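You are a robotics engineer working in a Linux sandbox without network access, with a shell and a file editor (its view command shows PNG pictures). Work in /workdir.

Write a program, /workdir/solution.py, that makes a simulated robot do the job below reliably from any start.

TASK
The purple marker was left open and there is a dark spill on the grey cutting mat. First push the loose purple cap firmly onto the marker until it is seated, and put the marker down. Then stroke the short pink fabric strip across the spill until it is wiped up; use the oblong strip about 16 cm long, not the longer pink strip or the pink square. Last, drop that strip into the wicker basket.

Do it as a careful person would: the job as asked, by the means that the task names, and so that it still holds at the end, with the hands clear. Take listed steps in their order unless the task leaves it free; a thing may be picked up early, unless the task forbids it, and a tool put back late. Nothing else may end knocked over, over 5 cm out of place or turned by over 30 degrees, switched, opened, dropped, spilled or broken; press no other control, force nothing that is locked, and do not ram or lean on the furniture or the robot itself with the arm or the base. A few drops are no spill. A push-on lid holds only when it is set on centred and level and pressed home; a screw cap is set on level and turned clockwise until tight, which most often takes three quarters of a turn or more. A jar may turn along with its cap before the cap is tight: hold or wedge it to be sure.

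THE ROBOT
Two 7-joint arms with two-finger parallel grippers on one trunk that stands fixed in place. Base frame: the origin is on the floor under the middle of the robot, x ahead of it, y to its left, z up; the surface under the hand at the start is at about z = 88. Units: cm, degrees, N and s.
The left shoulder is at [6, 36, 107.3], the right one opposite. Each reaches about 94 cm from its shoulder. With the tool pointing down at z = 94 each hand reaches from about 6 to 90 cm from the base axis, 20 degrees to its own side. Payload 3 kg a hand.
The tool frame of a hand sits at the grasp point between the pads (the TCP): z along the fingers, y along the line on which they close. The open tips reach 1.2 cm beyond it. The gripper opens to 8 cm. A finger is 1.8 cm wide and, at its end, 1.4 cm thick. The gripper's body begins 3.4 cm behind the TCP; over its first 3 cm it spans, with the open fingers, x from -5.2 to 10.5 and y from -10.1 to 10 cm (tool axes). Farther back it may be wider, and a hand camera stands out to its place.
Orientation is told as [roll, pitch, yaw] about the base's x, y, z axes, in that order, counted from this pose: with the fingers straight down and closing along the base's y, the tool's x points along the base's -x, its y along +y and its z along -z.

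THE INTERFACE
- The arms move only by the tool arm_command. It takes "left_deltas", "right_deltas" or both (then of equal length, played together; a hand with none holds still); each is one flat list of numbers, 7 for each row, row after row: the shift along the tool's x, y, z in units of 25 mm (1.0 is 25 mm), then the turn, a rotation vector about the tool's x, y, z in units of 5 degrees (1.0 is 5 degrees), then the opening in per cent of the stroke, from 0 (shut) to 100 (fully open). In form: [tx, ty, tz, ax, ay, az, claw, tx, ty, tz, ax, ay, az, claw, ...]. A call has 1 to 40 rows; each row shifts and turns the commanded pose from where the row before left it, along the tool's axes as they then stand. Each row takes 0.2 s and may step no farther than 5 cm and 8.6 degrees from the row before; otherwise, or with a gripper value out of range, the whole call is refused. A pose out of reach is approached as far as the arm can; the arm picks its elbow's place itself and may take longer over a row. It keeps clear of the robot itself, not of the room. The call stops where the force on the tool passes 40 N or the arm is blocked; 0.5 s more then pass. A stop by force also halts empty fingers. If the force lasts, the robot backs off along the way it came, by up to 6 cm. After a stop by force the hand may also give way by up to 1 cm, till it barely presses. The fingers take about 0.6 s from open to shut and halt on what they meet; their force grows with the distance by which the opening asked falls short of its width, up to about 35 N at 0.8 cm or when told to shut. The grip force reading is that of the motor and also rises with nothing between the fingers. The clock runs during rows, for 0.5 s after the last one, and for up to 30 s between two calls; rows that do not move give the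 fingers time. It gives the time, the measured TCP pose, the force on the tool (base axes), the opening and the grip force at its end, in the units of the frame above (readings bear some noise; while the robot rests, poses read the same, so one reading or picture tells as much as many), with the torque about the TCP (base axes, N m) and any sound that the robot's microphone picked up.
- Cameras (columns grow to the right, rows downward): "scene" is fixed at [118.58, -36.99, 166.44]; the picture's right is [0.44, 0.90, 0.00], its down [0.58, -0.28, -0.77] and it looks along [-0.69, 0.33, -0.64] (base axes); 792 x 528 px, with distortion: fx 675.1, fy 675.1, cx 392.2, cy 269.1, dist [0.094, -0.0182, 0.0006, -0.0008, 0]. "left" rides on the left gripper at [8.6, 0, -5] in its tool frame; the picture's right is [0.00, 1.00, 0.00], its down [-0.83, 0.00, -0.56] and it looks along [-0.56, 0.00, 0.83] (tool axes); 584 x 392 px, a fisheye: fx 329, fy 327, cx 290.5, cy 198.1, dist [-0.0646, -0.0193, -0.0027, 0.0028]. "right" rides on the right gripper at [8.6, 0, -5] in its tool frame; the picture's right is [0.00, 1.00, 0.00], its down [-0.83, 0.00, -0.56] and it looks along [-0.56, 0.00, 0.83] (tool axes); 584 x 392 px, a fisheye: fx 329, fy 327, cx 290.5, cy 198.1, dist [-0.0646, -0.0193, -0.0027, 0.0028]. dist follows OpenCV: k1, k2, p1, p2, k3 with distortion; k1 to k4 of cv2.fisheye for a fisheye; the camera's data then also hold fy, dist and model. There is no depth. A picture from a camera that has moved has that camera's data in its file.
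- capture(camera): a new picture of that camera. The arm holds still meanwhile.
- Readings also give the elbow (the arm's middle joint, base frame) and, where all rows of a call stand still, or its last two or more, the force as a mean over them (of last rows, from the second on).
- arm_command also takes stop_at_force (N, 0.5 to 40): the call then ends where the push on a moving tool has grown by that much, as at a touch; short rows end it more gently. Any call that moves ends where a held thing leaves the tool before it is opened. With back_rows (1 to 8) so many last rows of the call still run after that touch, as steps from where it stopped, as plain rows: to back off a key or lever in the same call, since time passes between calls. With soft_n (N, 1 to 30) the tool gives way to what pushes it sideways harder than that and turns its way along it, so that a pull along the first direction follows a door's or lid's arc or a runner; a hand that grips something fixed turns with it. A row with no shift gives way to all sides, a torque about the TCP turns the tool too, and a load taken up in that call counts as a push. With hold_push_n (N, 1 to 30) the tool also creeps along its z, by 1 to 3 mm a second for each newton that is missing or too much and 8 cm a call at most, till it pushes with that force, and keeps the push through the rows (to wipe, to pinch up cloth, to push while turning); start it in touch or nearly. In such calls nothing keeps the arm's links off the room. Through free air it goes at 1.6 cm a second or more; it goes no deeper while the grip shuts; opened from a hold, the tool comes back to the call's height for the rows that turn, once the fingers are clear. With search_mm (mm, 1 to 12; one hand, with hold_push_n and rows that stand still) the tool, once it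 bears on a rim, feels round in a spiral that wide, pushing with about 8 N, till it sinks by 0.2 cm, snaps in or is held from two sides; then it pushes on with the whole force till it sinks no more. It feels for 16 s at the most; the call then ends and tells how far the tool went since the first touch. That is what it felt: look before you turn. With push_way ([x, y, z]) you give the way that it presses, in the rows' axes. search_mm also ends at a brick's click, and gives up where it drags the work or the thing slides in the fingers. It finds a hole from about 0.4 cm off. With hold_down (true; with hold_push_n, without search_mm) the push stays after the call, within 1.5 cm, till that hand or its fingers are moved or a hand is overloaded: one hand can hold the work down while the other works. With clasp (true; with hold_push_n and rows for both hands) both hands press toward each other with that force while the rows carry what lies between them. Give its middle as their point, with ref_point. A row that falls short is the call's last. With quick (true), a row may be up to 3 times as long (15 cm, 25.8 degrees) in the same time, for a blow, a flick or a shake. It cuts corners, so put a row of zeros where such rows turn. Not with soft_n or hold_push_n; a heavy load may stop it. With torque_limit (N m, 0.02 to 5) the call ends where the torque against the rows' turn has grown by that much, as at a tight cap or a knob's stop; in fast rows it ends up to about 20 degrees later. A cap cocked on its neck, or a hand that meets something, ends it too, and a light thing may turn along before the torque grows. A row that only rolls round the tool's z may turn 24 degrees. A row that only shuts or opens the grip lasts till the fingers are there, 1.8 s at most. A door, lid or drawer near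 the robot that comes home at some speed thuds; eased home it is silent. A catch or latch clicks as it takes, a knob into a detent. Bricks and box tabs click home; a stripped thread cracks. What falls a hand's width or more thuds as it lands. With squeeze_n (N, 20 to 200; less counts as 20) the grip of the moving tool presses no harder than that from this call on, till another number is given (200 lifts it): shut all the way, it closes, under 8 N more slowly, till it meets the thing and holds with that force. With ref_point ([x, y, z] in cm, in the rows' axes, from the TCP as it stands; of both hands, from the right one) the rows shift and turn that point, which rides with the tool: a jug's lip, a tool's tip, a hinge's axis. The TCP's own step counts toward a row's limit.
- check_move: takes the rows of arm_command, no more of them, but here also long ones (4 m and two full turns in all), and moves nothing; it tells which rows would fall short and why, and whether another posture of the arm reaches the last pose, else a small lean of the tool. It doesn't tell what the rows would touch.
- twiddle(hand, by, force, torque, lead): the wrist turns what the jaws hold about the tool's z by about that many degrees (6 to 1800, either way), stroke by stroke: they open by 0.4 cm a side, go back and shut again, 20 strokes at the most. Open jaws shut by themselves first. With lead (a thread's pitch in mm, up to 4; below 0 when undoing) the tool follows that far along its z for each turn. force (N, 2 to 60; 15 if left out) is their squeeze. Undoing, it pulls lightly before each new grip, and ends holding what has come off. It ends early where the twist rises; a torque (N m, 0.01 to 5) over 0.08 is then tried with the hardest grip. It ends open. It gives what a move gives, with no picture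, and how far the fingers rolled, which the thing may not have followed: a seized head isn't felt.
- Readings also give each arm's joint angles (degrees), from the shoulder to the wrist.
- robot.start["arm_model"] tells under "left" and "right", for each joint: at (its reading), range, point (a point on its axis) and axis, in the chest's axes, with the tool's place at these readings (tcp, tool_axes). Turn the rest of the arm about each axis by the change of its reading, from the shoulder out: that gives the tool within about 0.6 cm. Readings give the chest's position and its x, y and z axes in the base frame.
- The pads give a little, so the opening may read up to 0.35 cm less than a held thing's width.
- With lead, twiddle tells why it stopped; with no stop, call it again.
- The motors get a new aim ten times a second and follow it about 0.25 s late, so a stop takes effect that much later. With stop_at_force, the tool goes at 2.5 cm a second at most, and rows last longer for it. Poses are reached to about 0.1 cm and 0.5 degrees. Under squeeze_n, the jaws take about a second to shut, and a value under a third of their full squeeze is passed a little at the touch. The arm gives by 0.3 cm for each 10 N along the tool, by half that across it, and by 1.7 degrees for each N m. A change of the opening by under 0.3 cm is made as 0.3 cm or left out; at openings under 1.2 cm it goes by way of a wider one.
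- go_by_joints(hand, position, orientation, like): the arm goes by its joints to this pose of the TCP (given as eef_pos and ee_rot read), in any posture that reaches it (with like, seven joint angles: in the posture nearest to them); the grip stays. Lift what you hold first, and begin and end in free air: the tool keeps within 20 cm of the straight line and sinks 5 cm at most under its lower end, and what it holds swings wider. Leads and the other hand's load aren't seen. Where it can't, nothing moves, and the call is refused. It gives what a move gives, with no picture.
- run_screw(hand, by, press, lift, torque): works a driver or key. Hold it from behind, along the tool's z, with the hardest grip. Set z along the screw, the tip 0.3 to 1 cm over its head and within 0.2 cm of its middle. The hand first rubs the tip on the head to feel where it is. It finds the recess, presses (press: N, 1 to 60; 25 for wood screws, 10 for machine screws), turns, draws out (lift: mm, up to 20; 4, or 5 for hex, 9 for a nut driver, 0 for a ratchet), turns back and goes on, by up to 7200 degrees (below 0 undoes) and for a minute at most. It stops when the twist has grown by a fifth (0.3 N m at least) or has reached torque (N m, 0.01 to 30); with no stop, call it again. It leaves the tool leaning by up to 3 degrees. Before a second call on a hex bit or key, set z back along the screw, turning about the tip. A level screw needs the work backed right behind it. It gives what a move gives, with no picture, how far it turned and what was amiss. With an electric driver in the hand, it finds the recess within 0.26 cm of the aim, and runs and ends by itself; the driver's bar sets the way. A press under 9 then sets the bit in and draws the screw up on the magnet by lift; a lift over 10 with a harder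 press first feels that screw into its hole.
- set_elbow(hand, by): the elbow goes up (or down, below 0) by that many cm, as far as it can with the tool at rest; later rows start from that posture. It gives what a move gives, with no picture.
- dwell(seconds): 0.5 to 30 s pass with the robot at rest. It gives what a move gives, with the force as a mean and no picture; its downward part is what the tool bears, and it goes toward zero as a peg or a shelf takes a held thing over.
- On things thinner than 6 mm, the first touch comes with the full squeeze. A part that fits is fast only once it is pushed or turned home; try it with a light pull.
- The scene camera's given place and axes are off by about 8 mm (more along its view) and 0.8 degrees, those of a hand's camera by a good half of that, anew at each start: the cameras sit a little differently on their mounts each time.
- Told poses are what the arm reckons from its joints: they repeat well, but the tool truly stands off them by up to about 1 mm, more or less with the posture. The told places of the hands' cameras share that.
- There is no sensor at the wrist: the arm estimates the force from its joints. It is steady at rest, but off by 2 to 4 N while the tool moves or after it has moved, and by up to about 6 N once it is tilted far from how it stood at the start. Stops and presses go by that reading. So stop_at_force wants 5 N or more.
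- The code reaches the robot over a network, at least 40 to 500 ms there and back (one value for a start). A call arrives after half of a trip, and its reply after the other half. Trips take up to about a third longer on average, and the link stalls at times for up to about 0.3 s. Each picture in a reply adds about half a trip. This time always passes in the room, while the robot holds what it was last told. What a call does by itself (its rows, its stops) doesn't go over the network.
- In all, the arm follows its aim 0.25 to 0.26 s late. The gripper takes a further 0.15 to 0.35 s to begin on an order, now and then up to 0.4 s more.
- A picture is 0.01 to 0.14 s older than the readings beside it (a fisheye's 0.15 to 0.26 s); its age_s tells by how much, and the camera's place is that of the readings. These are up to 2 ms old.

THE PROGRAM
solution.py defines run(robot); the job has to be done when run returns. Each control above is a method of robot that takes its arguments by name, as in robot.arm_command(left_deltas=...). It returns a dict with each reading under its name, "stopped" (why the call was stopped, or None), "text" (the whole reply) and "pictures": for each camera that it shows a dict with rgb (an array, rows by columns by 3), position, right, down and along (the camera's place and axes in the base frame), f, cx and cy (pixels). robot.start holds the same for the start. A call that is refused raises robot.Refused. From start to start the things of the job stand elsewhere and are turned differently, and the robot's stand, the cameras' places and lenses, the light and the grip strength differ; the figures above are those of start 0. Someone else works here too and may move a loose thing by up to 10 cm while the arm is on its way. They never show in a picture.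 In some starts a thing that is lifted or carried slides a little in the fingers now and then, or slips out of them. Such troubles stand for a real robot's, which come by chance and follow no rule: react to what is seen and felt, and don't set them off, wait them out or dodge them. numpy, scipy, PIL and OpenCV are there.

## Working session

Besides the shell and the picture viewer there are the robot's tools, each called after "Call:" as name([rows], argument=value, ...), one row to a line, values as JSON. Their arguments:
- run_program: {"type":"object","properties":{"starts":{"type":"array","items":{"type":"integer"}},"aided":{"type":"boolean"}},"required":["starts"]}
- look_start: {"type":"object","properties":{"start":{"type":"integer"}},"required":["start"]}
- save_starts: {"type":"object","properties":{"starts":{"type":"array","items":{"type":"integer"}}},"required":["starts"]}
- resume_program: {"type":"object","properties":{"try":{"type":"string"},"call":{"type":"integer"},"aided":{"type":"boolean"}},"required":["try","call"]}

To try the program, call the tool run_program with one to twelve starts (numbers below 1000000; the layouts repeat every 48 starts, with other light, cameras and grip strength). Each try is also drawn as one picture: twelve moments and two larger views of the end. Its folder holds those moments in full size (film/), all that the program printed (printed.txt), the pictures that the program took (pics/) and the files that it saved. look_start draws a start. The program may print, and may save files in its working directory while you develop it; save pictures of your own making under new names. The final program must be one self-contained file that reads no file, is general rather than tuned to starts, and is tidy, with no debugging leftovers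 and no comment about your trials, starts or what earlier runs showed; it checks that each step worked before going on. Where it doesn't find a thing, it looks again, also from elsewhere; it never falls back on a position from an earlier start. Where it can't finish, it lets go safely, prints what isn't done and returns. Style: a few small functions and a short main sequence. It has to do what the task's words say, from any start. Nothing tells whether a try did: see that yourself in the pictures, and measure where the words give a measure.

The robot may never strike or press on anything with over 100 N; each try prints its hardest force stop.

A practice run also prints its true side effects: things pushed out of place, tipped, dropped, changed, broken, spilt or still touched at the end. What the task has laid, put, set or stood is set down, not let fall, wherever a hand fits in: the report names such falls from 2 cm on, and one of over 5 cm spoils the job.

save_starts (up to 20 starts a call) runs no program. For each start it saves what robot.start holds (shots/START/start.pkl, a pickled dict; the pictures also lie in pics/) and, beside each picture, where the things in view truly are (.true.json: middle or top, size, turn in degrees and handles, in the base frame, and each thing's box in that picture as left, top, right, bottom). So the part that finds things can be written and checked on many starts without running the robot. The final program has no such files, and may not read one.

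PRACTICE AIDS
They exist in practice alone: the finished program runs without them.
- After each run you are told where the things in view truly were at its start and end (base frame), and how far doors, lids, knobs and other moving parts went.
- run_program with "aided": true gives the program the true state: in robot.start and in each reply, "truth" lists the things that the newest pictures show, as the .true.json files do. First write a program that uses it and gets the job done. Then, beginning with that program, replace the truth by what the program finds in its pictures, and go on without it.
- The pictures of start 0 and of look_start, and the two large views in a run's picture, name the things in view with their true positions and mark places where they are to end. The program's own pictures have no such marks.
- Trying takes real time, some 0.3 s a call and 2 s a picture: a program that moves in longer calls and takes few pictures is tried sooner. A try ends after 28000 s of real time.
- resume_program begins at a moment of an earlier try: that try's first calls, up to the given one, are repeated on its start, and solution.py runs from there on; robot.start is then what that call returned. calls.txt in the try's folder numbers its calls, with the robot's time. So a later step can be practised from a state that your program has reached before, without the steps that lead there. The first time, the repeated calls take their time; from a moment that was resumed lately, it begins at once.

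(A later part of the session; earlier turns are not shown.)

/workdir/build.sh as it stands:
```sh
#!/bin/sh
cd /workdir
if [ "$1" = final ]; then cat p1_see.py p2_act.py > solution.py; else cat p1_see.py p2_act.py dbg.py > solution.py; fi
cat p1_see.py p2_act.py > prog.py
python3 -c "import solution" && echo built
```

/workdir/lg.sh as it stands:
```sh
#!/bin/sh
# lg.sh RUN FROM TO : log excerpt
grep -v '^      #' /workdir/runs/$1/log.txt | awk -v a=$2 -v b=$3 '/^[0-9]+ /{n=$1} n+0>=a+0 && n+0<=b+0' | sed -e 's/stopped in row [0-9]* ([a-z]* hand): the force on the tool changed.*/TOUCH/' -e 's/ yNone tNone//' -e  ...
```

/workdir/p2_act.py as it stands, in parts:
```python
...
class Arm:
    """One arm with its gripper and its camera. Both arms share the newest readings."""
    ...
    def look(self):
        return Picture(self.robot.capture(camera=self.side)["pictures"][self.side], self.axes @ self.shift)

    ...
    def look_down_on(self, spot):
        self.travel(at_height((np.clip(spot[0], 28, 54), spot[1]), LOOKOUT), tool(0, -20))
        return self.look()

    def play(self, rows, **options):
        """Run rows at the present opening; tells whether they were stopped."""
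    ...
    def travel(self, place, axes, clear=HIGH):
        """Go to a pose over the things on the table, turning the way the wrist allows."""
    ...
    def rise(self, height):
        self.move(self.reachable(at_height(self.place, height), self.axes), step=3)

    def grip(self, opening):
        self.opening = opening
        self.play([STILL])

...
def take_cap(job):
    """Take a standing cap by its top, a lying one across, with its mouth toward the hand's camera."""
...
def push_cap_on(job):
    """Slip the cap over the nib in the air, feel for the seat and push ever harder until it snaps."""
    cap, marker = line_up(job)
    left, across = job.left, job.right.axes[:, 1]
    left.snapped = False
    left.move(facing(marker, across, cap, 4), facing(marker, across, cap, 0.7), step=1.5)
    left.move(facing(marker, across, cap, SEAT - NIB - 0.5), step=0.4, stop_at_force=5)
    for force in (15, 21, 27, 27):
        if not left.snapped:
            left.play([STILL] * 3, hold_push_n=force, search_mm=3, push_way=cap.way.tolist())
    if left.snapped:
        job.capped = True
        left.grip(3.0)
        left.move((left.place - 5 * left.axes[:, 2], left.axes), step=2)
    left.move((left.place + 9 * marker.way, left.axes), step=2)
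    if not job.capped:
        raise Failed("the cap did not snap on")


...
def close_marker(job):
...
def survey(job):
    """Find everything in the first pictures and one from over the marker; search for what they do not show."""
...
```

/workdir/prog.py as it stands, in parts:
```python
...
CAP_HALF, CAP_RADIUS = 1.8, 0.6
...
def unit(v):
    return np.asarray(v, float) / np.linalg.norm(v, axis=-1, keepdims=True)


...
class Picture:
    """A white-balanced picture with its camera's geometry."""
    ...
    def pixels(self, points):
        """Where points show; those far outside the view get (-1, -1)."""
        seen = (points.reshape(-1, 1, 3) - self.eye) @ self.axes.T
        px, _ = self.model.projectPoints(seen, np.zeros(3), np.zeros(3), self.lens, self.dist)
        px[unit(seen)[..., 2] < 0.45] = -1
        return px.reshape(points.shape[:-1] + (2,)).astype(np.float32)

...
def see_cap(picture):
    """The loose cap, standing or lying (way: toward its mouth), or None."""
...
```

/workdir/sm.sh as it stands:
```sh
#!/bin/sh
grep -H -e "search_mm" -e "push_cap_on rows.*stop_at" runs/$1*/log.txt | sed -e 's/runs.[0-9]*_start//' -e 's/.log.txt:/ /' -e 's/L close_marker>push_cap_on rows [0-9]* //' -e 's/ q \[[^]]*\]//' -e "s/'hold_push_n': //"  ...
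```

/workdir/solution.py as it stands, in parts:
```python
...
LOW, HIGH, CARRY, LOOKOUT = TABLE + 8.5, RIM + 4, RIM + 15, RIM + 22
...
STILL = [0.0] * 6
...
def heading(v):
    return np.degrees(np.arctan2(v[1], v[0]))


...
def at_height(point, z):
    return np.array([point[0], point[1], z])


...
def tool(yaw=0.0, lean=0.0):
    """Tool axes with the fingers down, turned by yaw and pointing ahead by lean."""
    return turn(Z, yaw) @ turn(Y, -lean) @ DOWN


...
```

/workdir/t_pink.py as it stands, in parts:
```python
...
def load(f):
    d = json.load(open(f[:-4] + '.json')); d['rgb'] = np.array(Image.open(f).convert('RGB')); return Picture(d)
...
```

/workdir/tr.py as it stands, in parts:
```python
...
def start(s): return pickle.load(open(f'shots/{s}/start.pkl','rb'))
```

```bash
cd /workdir && ./lg.sh 022_start19 24 58 190 | sed -e 's/ F \[[^]]*\]//' -e 's/ 0.[0-9]s$//'
```

```text
24 t30.7 R take_marker>pick>grip rows 1  [39.46,9.6,89.34] [-0.2,-0.1,4.4] gap 1.2 0.94 gf 21.2 
25 t31.8 R take_marker>pick>rise rows 3  [39.38,9.59,96.57] [-0.2,-0.1,4.4] gap 1.2 0.94 gf 20.8 
26 t32.6 L push_cap_on>line_up>stand_by>travel rows 1  [42.01,66.04,96.48] [0.1,-0.2,0.0] gap 1.2 0.94 gf 21.1 
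27 t35.5 R push_cap_on>line_up>travel rows 12  [52.1,10.07,103.03] [0.0,-24.9,70.1] gap 1.2 0.94 gf 21.1 
28 t39.0 L push_cap_on>line_up rows 11  [58.96,28.65,111.39] [-65.0,-0.3,-19.6] gap 1.2 0.94 gf 20.9 
29 t40.5 L push_cap_on>line_up rows 5  [56.41,22.41,108.14] [-65.4,0.3,-20.0] gap 0.0 0.94 gf 15.9 heard: thud; stopped in row 5 (left hand): the held thing left the tool;
!! Trying to cap the marker and put it down: a held thing slipped out of the fingers.
30 t44.2 L take_cap>give_back>stand_by>travel rows 12  [42.03,65.83,96.52] [-0.2,-0.1,-0.1] gap 0.0 0.94 gf 16.0 
31 t47.2 R take_cap>give_back>set_down>travel rows 14  [39.33,9.67,100.15] [0.0,-0.2,4.4] gap 0.0 0.0 gf 16.8 stopped in row 12 (right hand): the held thing left the tool; t
!! Trying to cap the marker and put it down: a held thing slipped out of the fingers.
32 t51.3 R take_cap>park>travel rows 17  [45.01,-49.99,120.89] [0.2,-0.1,0.2] gap 0.0 0.0 gf 16.6 
33 t54.6 L take_cap>approach>travel rows 14  [34.13,19.49,102.95] [0.3,0.0,0.2] gap 3.0 0.0 gf 0.1 
34 capture left take_cap>approach
      TRUE mk [39.2,9.7,88.5] y-83.0 t90 | cap [54.4,17.8,88.9] y-27.0 t90
      -> see_cap ([54.99,17.39,88.6] [0.44,0.9,0.0])
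35 t59.5 L take_cap>approach>travel rows 17  [54.6,16.61,103.0] [0.1,14.7,-115.7] gap 3.0 0.0 gf 0.1 
36 capture left take_cap>approach
      TRUE mk [39.2,9.7,88.5] y-83.0 t90 | cap [54.4,17.8,88.9] y-27.0 t90
      -> see_cap ([54.34,17.73,88.6] [0.46,0.89,0.0])
37 t60.5 L take_cap>approach>travel rows 2  [53.94,17.19,96.57] [0.2,15.2,-117.5] gap 3.0 0.0 gf 0.1 
38 capture left take_cap>approach
      TRUE mk [39.2,9.7,88.5] y-83.0 t90 | cap [54.4,17.8,88.9] y-27.0 t90
      -> see_cap ([54.34,17.71,88.6] [0.46,0.89,0.0])
39 t61.5 L take_cap>pick>travel rows 1  [54.16,17.08,96.45] [-0.5,14.8,-117.7] gap 3.0 0.0 gf 0.1 
40 t64.8 L take_cap>pick rows 4 {'stop_at_force': 8} [54.01,17.05,89.72] [0.1,14.8,-117.6] gap 3.02 0.0 gf 0.4 
41 capture left take_cap>pick
      TRUE mk [39.2,9.7,88.5] y-83.0 t90 | cap [54.4,17.8,88.9] y-27.0 t90
      -> shows_purple 1.0
42 t66.1 L take_cap>pick>grip rows 1  [53.96,17.04,89.72] [0.0,15.2,-117.7] gap 1.13 0.0 gf 21.0 
43 t67.2 L take_cap>pick>rise rows 3  [53.9,17.08,96.26] [0.1,15.2,-117.6] gap 1.11 0.0 gf 20.8 
44 t69.3 L take_marker>stand_by>travel rows 17  [48.75,37.99,96.35] [4.1,8.5,-66.4] gap 0.0 0.0 gf 14.9 stopped in row 8 (left hand): the held thing left the tool; the comm
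!! Trying to cap the marker and put it down: a held thing slipped out of the fingers.
45 t70.0 R take_cap>park>travel rows 1  [45.03,-49.97,120.99] [0.2,-0.1,0.2] gap 0.0 0.0 gf 16.6 
46 t72.4 L take_cap>approach>travel rows 9  [53.98,17.12,102.89] [-0.3,15.1,-117.6] gap 3.0 0.0 gf 0.1 
47 capture left take_cap>approach
      TRUE mk [39.2,9.7,88.5] y-83.0 t90 | cap [30.2,36.0,88.6] y4.0 t90
      -> see_cap ([36.14,9.65,88.6] [-0.99,-0.16,-0.0])
48 t76.7 L take_cap>approach>travel rows 18  [36.92,9.74,103.06] [-0.3,14.9,9.3] gap 3.0 0.0 gf 0.1 
49 capture left take_cap>approach
      TRUE mk [39.2,9.7,88.5] y-83.0 t90 | cap [30.2,36.0,88.6] y4.0 t90
      -> see_cap ([30.13,35.62,88.6] [0.1,-0.99,-0.0])
50 t79.8 L take_cap>approach>travel rows 12  [30.12,36.33,103.03] [0.1,14.9,95.7] gap 3.0 0.0 gf 0.0 
51 capture left take_cap>approach
      TRUE mk [39.2,9.7,88.5] y-83.0 t90 | cap [30.2,36.0,88.6] y4.0 t90
      -> see_cap ([30.11,35.87,88.6] [-0.08,1.0,0.0])
52 t85.7 L take_cap>approach>travel rows 26  [30.2,35.18,96.45] [-0.1,15.0,-84.9] gap 3.0 0.0 gf 0.0 
53 capture left take_cap>approach
      TRUE mk [39.2,9.7,88.5] y-83.0 t90 | cap [30.2,36.0,88.6] y4.0 t90
      -> see_cap ([30.08,35.76,88.6] [0.07,-1.0,-0.0])
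54 t91.5 L take_cap>approach>travel rows 26  [30.18,36.48,97.07] [-0.5,14.3,87.0] gap 3.0 0.0 gf 0.1 left hand out of reach, approached as far as the arm can: row 26 (row 2
55 capture left take_cap>approach
      TRUE mk [39.2,9.7,88.5] y-83.0 t90 | cap [30.2,36.0,88.6] y4.0 t90
      -> see_cap ([30.13,35.72,88.6] [0.09,-1.0,-0.0])
56 t92.4 L take_cap>pick>travel rows 2  [30.24,36.57,97.06] [-0.5,14.3,88.0] gap 3.0 0.0 gf 0.0 left hand out of reach, approached as far as the arm can: row 1 (row 1: joi
57 t93.2 L take_cap>pick rows 4 {'stop_at_force': 8} [30.33,36.66,96.81] [-0.6,14.3,88.0] gap 3.0 0.0 gf 0.1 left hand out of reach, approached as far as the arm can: row 1
58 t94.3 L take_cap>pick>rise rows 3  [30.35,36.66,103.0] [-0.3,14.4,88.1] gap 3.0 0.0 gf 0.0 
!! Trying to cap the marker and put it down: it is not between the fingers.
```

```bash
cd /workdir && grep -E "^(50|52|54|56|57) " runs/022_start19/log.txt | sed 's/.* q \[/q [/' | cut -c1-330; ls runs/022_start19/pics | grep png | sed -n 9,20p | tr '\n' ' '; python3 - <<'EOF'
import pickle
s=pickle.load(open('shots/19/start.pkl','rb'))
m=s['arm_model']['left']
print(type(m), m if not isinstance(m,dict) else {k:v for k,v in m.items()})
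EOF
ls *.py
```

```text
q [-16,-60,4,172,20,71,75] 
q [45,-59,-38,174,-47,75,-41] 
q [39,-83,-63,174,-50,79,119] left hand out of reach, approached as far as the arm can: row 26 (row 26: joint 4, 7 at its end (1 is at the shoulder); short by 0.6 cm and 7.0 degree
q [38,-82,-62,174,-49,78,119] left hand out of reach, approached as far as the arm can: row 1 (row 1: joint 4, 7 at its end (1 is at the shoulder); short by 0.3 cm and 3.0 degrees)
q [38,-82,-63,174,-50,77,119] left hand out of reach, approached as far as the arm can: row 1 (row 1: joint 4, 7 at its end (1 is at the shoulder); short by 1.6 cm and 1.0 degrees)
022_right.png 024_right.png 028_right.png 042_left.png 045_left.png 047_left.png 051_left.png 058_left.png 061_left.png 063_left.png 066_left.png 069_left.png <class 'dict'> {'at': [2.69, -14.34, 4.33, 113.71, 1.09, 80.62, 6.69], 'range': [[-164.0, 164.0], [-99.0, 99.0], [-164.0, 164.0], [6.0, 174.0], [-164.0, 164.0], [-33.0, 179.0], [-209.0, 119.0]], 'point': [[6.0, 36.0, 0.0], [6.0, 36.0, 0.0], [-1.82, 36.37, 30.62], [6.12, 35.37, 32.65], [45.06, 30.63, 34.51], [45.06, 30.63, 34.51], [53.79, 29.6, 23.81]], 'axis': [[0.0, 0.0, -1.0], [0.047, 0.9989, 0.0], [0.2473, -0.0116, -0.9689], [0.12, 0.9926, 0.0187], [-0.9798, 0.1154, 0.1635], [0.1169, 0.9931, -0.0001], [0.0005, 0.0, 1.0]], 'slides': [False, False, False, False, False, False, False], 'tcp': [53.79, 29.6, 13.81], 'tool_axes': [[-1.0, 0.0004, 0.0005], [0.0004, 1.0, 0.0], [-0.0005, 0.0, -1.0]]}
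cam0.py
dbg.py
e1.py
e2.py
e3.py
e4.py
e5.py
lib0.py
mm.py
mont.py
p1_old.py
p1_see.py
p2_act.py
p2_old.py
pads.py
prog.py
solution.py
summ.py
t_cap.py
t_cap2.py
t_cap3.py
t_held.py
t_pink.py
t_rem.py
t_see.py
t_spill.py
t_spill2.py
tr.py
x1.py
x2.py
```

```bash
cd /workdir && cat t_pink.py | head -20; cat > t_m.py <<'EOF'
import sys, json, cv2, numpy as np
from prog import *
from PIL import Image
def load(png):
    d=json.load(open(png[:-4]+'.json')); d['rgb']=np.array(Image.open(png).convert('RGB')); return Picture(d), d['rgb']
tiles=[]
for f in sys.argv[1:]:
    p,rgb=load(f); cap=see_cap(p)
    if not cap: print(f,None); continue
    u,v=p.pixels(cap.centre).astype(int)
    pad=np.pad(rgb,((50,50),(50,50),(0,0)))
    t=cv2.resize(pad[v:v+100,u:u+100],None,fx=3.6,fy=3.6,interpolation=cv2.INTER_CUBIC)
    def br(points): return cv2.remap(p.value, p.pixels(points[None]), None, cv2.INTER_LINEAR)
    r=[]
    for s in (1,-1):
        end = cap.centre + np.outer(np.linspace(CAP_HALF - 0.4, CAP_HALF + 0.2, 13), s*cap.way)
        r.append(round(float(br(end).min()/np.median(br(end-CAP_HALF*s*cap.way))),2))
    print(f[-20:], np.round(cap.centre,1), np.round(cap.way,2), r, 'facing', round(unit(p.eye-cap.centre)@cap.way,2))
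    tiles.append(t)
Image.fromarray(np.hstack(tiles)).save('v/a.png')
EOF
python3 t_m.py runs/022_start19/pics/0{61,63,66,69}_left.png
```

```text
import glob, json, sys
from prog import *
from PIL import Image
def load(f):
    d = json.load(open(f[:-4] + '.json')); d['rgb'] = np.array(Image.open(f).convert('RGB')); return Picture(d)
if __name__ == '__main__':
    for f in sorted(glob.glob(sys.argv[1] + '/pics/*_[lr]*.png')):
        d = json.load(open(f[:-4] + '.json'))
        if d['position'][2] < 95.5:
            p = load(f)
            # tool axes from camera axes
            T = np.array([[0,1,0],[-0.83,0,-0.56],[-0.56,0,0.83]])
            A = p.axes.T @ T
            place = p.eye - A @ [8.6, 0, -5]
            u, v = p.pixels(at_height(place, MAT)).astype(int)
            print(f, u, v, round(p.pink()[v-30:v+30, u-40:u+40].mean(), 2), np.median(p.value[v-30:v+30, u-40:u+40]).round())
19/pics/061_left.png [30.4 36.2 88.6] [ 0.11 -0.99 -0.  ] [0.29, 0.92] facing 0.78
19/pics/063_left.png [30.4 36.4 88.6] [-0.08  1.    0.  ] [0.96, 0.48] facing -0.31
19/pics/066_left.png [29.8 35.2 88.6] [ 0.06 -1.   -0.  ] [1.03, 0.68] facing -0.42
19/pics/069_left.png [30.5 36.2 88.6] [ 0.08 -1.   -0.  ] [0.39, 1.05] facing 0.4
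```

View /workdir/v/a.png

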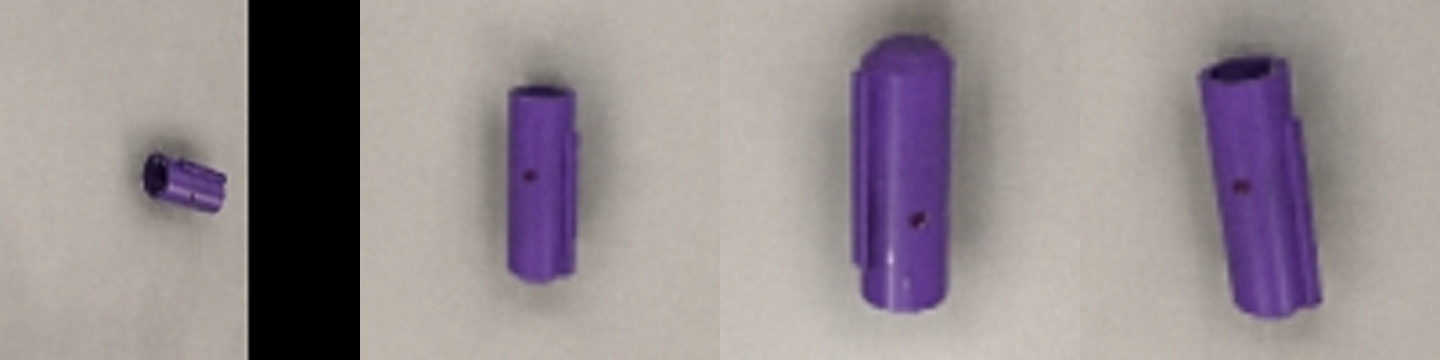

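```bash
cd /workdir && cat > t_m2.py <<'EOF'
import sys, json, cv2, glob, pickle, os, numpy as np
from prog import *
from PIL import Image
from multiprocessing import Pool
def load(png):
    d=json.load(open(png[:-4]+'.json')); d['rgb']=np.array(Image.open(png).convert('RGB')); return Picture(d), d['rgb']
def cands():
    for log in sorted(glob.glob('runs/*/log.txt')):
        run=os.path.dirname(log)
        pics=sorted(glob.glob(run+'/pics/*_left.png'))
        if not pics: continue
        pics=[p for p in pics if '/000_' not in p]
        lines=open(log).read().split('\n'); k=-1
        for i,l in enumerate(lines):
            if ' capture left' in l:
                k+=1
                nxt=[x for x in lines[i+1:i+6] if 'see_cap' in x]
                if 'take_cap' in l and nxt and '88.6]' in nxt[0] and k<len(pics): yield pics[k]
if __name__=='__main__':
    c=list(cands()); print(len(c)); print(sorted(set(x.split('/')[1] for x in c)))
    pickle.dump(c,open('lying.pkl','wb'))
EOF
python3 t_m2.py; ls; ls keep 2>/dev/null | head; df -h . | tail -1
```

```text
28
['022_start19']
build.sh
cam0.py
dbg.py
e1.py
e2.py
e3.py
e4.py
e5.py
lg.sh
lib0.py
lying.pkl
mm.py
mont.py
p1_old.py
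p1_see.py
p2_act.py
p2_old.py
pads.py
pics
prog.py
runs
shots
sm.sh
solution.py
start0
summ.py
t_cap.py
t_cap2.py
t_cap3.py
t_held.py
t_m.py
t_m2.py
t_pink.py
t_rem.py
t_see.py
t_spill.py
t_spill2.py
tr.py
v
x1.py
x2.py
/dev/vda        252G  2.1G   80G   3% /
```

```bash
cd /workdir && ls pics | head -3; for r in 004 005 006 007 008; do echo == $r; ls runs/${r}_start0 | tr '\n' ' '; grep -i -B7 -A2 "snap" runs/${r}_start0/printed.txt | cut -c1-210 | head -14; done
```

```text
== 004
calls.txt film.png im00_left_over.pkl im00_left_over.png im01_left_at.pkl im01_left_at.png im02_left_grip.pkl im02_left_grip.png im03_left_up.pkl im03_left_up.png im04_right_over.pkl im04_right_over.png im05_right_at.pkl im05_right_at.png im06_right_grip.pkl im06_right_grip.png im07_right_up.pkl im07_right_up.png im08_left_pre9.pkl im08_left_pre9.png im09_left_pre.pkl im09_left_pre.png im10_scene_pre.pkl im10_scene_pre.png im11_left_push.pkl im11_left_push.png im12_left_push.pkl im12_left_push.png im13_left_push.pkl im13_left_push.png im14_left_push.pkl im14_left_push.png im15_left_push.pkl im15_left_push.png im16_left_push.pkl im16_left_push.png im17_left_push.pkl im17_left_push.png im18_left_push.pkl im18_left_push.png im19_left_rel.pkl im19_left_rel.png im20_scene_rel.pkl im20_scene_rel.png printed.txt solution.py == 005
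calls.txt film.png im00_left_touch.pkl im00_left_touch.png im01_left_search.pkl im01_left_search.png im02_left_push.pkl im02_left_push.png im03_left_pull.pkl im03_left_pull.png printed.txt solution.py STOPPED stopped in row 9 (left hand): the force on the tool changed by as much as was asked; the commanded pose now lies on the row's line, as far along as the tool got
touch left t 36.9 [50.33, 22.85, 103.32] [-65.0, -0.1, -20.0] F [1.3, 1.7, 3.8] T [0.4, -0.05, -0.04] gap 1.2 34.9 q [5, 5, -10, 128, 56, 90, -49] ["stopped in row 9 (left hand): the force on the tool changed b
      right t 36.9 [47.86, 16.13, 100.91] [-0.2, -24.7, 70.1] F [-0.5, -0.3, -0.5] T [0.03, -0.1, -0.04] gap 0.94 34.8 q [16, 19, 36, 116, -4, 26, -18] ["stopped in row 9 (left hand): the force on the tool chan
    cap-marker in left tool [ 0.03  0.07 -6.53] cap in tool [0.05 0.04 0.92] 65 65
STOPPED stopped in row 3 (left hand): it sank and bears again, or is held from two sides; the commanded pose is now the measured one
search left t 46.1 [49.98, 21.55, 102.45] [-65.0, -0.5, -19.2] F [3.1, 1.0, 3.8] T [0.47, -0.07, -0.23] gap 1.2 35.0 q [5, 4, -9, 130, 58, 88, -50] ['the left tool went since the first touch: [-0.25, -1.18, -0.
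      right t 46.1 [47.83, 15.59, 100.47] [0.0, -24.2, 70.1] F [-1.2, -1.5, -0.7] T [0.06, 0.04, -0.02] gap 0.94 34.5 q [16, 19, 36, 117, -4, 26, -19] ['the left tool went since the first touch: [-0.25, -1.18, 
    cap-marker in left tool [-0.01  0.02 -5.71] cap in tool [ 0.02 -0.02  0.87] 65 66
push left t 49.1 [49.92, 21.37, 102.28] [-64.9, -0.6, -19.0] F [4.3, 7.7, 4.3] T [0.41, -0.1, -0.03] gap 1.2 35.0 q [6, 4, -9, 130, 58, 87, -50] []
== 006
calls.txt film.png im00_left_touch.pkl im00_left_touch.png im01_left_pinch.pkl im01_left_pinch.png im02_right_pinch.pkl im02_right_pinch.png im03_left_drag.pkl im03_left_drag.png im04_right_drag.pkl im04_right_drag.png im05_left_before.pkl im05_left_before.png im06_right_w1.pkl im06_right_w1.png im07_scene_w1.pkl im07_scene_w1.png im08_left_w2.pkl im08_left_w2.png im09_right_w2.pkl im09_right_w2.png im10_left_up.pkl im10_left_up.png im11_right_up.pkl im11_right_up.png im12_scene_up.pkl im12_scene_up.png printed.txt solution.py == 007
calls.txt film.png im00_left_w.pkl im00_left_w.png im01_left_w.pkl im01_left_w.png im02_left_w.pkl im02_left_w.png im03_left_up.pkl im03_left_up.png im04_left_over.pkl im04_left_over.png im05_left_in.pkl im05_left_in.png im06_left_out.pkl im06_left_out.png printed.txt solution.py == 008
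calls.txt film.png im00_left_w.pkl im00_left_w.png im01_left_w.pkl im01_left_w.png im02_left_w.pkl im02_left_w.png im03_left_w.pkl im03_left_w.png printed.txt solution.py 
```

```bash
cd /workdir && tail -22 runs/004_start0/solution.py | cut -c1-200; grep -E "push|cap-marker|STOP" runs/004_start0/printed.txt | tail -20 | cut -c1-130;  tail -12 runs/005_start0/solution.py | cut -c1-200
```

```text
    b.move('left', cap + [0, 0, 0.9], tool(yaw), step=2); b.show('at', 'left'); b.snap('left', 'at')
    b.grip('left', 0, squeeze_n=200); b.show('grip', 'left'); tshow(b, b.snap('left', 'grip'))
    b.move('left', cap + [0, 0, 8], step=2); b.show('up', 'left'); tshow(b, b.snap('left', 'up'))
    b.move('left', [50, 45, 106], tool(0)); b.show('away', 'left')
    b.move('right', mk + [0, 0, 25], tool(yaw), gap=3); b.show('over', 'right')
    b.move('right', mk + [0, 0, 8], tool(yaw)); b.show('over', 'right'); b.snap('right', 'over')
    b.move('right', [mk[0], mk[1], 89.35], tool(yaw), step=2); b.show('at', 'right'); b.snap('right', 'at')
    b.grip('right', 0); b.show('grip', 'right'); tshow(b, b.snap('right', 'grip'))
    b.move('right', [mk[0], mk[1], 103], step=2); b.show('up', 'right'); tshow(b, b.snap('right', 'up'))
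    az, inc = 70, 25
    Rm = tool(az, inc); m = -Rm[:, 0]
    P = np.array([50, 22, 103.])
    b.move('right', P - m * 6.4 - Rm[:, 2] * 0.8, Rm); b.show('pre', 'right')
    z = -m; x = Rm[:, 1] * (1 if Rm[0, 1] < 0 else -1); Rc = np.column_stack([x, np.cross(z, x), z])
    b.move('left', P + m * 9, Rc); b.show('pre', 'left'); tshow(b, b.snap('left', 'pre9'))
    b.move('left', P + m * 3.7, Rc, step=2); b.show('pre', 'left'); tshow(b, b.snap('left', 'pre')); b.snap('scene', 'pre')
    for i in range(8):
        b.send({'left': [[0, 0, 0.1, 0, 0, 0, 0]] * 3 + [[0] * 7] * 2}, stop_at_force=30); b.show('push%d' % i, 'left'); b.show('      ', 'right')
        tshow(b, b.snap('left', 'push'))
        if b.last['stopped']: break
    b.grip('left', 3); b.show('rel', 'left')
    b.move('left', P + m * 8, Rc, step=2); tshow(b, b.snap('left', 'rel')); b.snap('scene', 'rel')
push0 left t 37.4 [50.87, 24.52, 104.17] [-65.0, -0.1, -20.0] F [1.3, 2.5, 3.0] T [0.4, 0.07, 0.05] gap 1.2 35.2 q [4, 5, -11, 126
push1 left t 40.1 [50.65, 23.88, 103.85] [-65.0, -0.1, -20.0] F [0.8, 2.2, 2.2] T [0.41, 0.05, 0.08] gap 1.2 34.9 q [4, 5, -10, 12
push2 left t 42.7 [50.48, 23.26, 103.53] [-65.0, -0.1, -20.0] F [2.5, 0.8, 2.6] T [0.41, 0.06, -0.06] gap 1.2 34.9 q [4, 5, -10, 1
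push3 left t 45.3 [50.32, 22.81, 103.29] [-64.9, -0.2, -19.8] F [5.5, 6.9, 4.6] T [0.35, 0.16, -0.06] gap 1.2 34.3 q [5, 4, -10, 1
push4 left t 47.9 [50.25, 22.56, 103.09] [-64.9, -0.3, -19.5] F [7.5, 12.9, 8.0] T [0.5, -0.01, 0.09] gap 1.2 35.4 q [5, 4, -10, 1
push5 left t 50.6 [50.21, 22.33, 102.89] [-64.6, -0.4, -19.2] F [9.6, 21.0, 10.5] T [0.5, -0.14, 0.15] gap 1.2 35.1 q [5, 4, -9, 1
push6 left t 53.3 [50.09, 21.9, 102.67] [-64.6, -0.3, -19.2] F [10.9, 25.1, 12.6] T [0.48, -0.16, 0.18] gap 1.2 35.2 q [5, 4, -9, 
push7 left t 56.0 [49.82, 21.23, 102.36] [-64.6, -0.3, -19.2] F [12.1, 25.0, 12.8] T [0.48, -0.06, 0.04] gap 1.2 35.0 q [6, 4, -9,

def run(robot):
    b = Bot(robot); b.claw = {'left': 0, 'right': 0}
    b.send({'left': [[0, 0, 0.15, 0, 0, 0, 0]] * 10 + [[0] * 7] * 2}, stop_at_force=5); b.show('touch', 'left'); b.show('     ', 'right')
    tshow(b, b.snap('left', 'touch'))
    b.send({'left': [[0] * 7] * 3}, hold_push_n=20, search_mm=3); b.show('search', 'left'); b.show('     ', 'right')
    tshow(b, b.snap('left', 'search'))
    b.send({'left': [[0, 0, 0.05, 0, 0, 0, 0]] * 5 + [[0] * 7] * 2}, stop_at_force=30); b.show('push', 'left'); b.show('      ', 'right')
    tshow(b, b.snap('left', 'push'))
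    for i in range(8):
        b.send({'left': [[0, 0, -0.05, 0, 0, 0, 0]] * 2 + [[0] * 7] * 2}); b.show('pull', 'left'); b.show('      ', 'right')
    tshow(b, b.snap('left', 'pull'))
```

```bash
cd /workdir && python3 - <<'EOF'
s=open('p2_act.py').read()
s=s.replace('''    for force in (15, 21, 27, 27):
        if not left.snapped:
            left.play([STILL] * 3, hold_push_n=force, search_mm=3, push_way=cap.way.tolist())
''','''    left.play([STILL] * 3, hold_push_n=15, search_mm=3, push_way=cap.way.tolist())
    for force in range(15, 31, 3):
        if not left.snapped:
            left.play([STILL] * 6, hold_push_n=force, push_way=cap.way.tolist())
''')
open('p2_act.py','w').write(s)
EOF
cat > x3.py <<'EOF'


def _run(robot):
    readings = dict(robot.start)
    job = SimpleNamespace(left=Arm(robot, "left", readings), right=Arm(robot, "right", readings), capped=False, used=False)
    survey(job); take_cap(job); L = job.left
    L.travel(np.array([42, 20 + job.home.centre[1], 91.]), tool(45, 50), clear=LOW); L.grip(3.0); L.rise(HIGH)
    cap = see_cap(L.look_down_on(L.place))
    for end in (1, -1):
        way = cap.way * np.sign(cap.way[0]) * end
        for tw, hs in ((0, (HIGH, LOW, 89.6)), (-30 * end, (HIGH, LOW))):
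            for h in hs:
                L.opening = 3.0 + abs(tw) / 15
                L.travel(at_height(cap.centre + 0.7 * way, h), tool(heading(way) + tw, -15))
                c = see_cap(L.look())
                if c and h > 95 and not c.way[2]: cap = c; way = cap.way * np.sign(cap.way @ way)
            L.rise(LOW)
    job.cap = cap
    for _ in range(4):
        try:
            close_marker(job); print('capped'); break
        except Failed as e: print(e)
EOF
./build.sh; cat x3.py >> solution.py; sed -i 's/-e "search_mm" -e/-e "push_cap_on rows.*hold_push" -e/' sm.sh
```

```text
built
```

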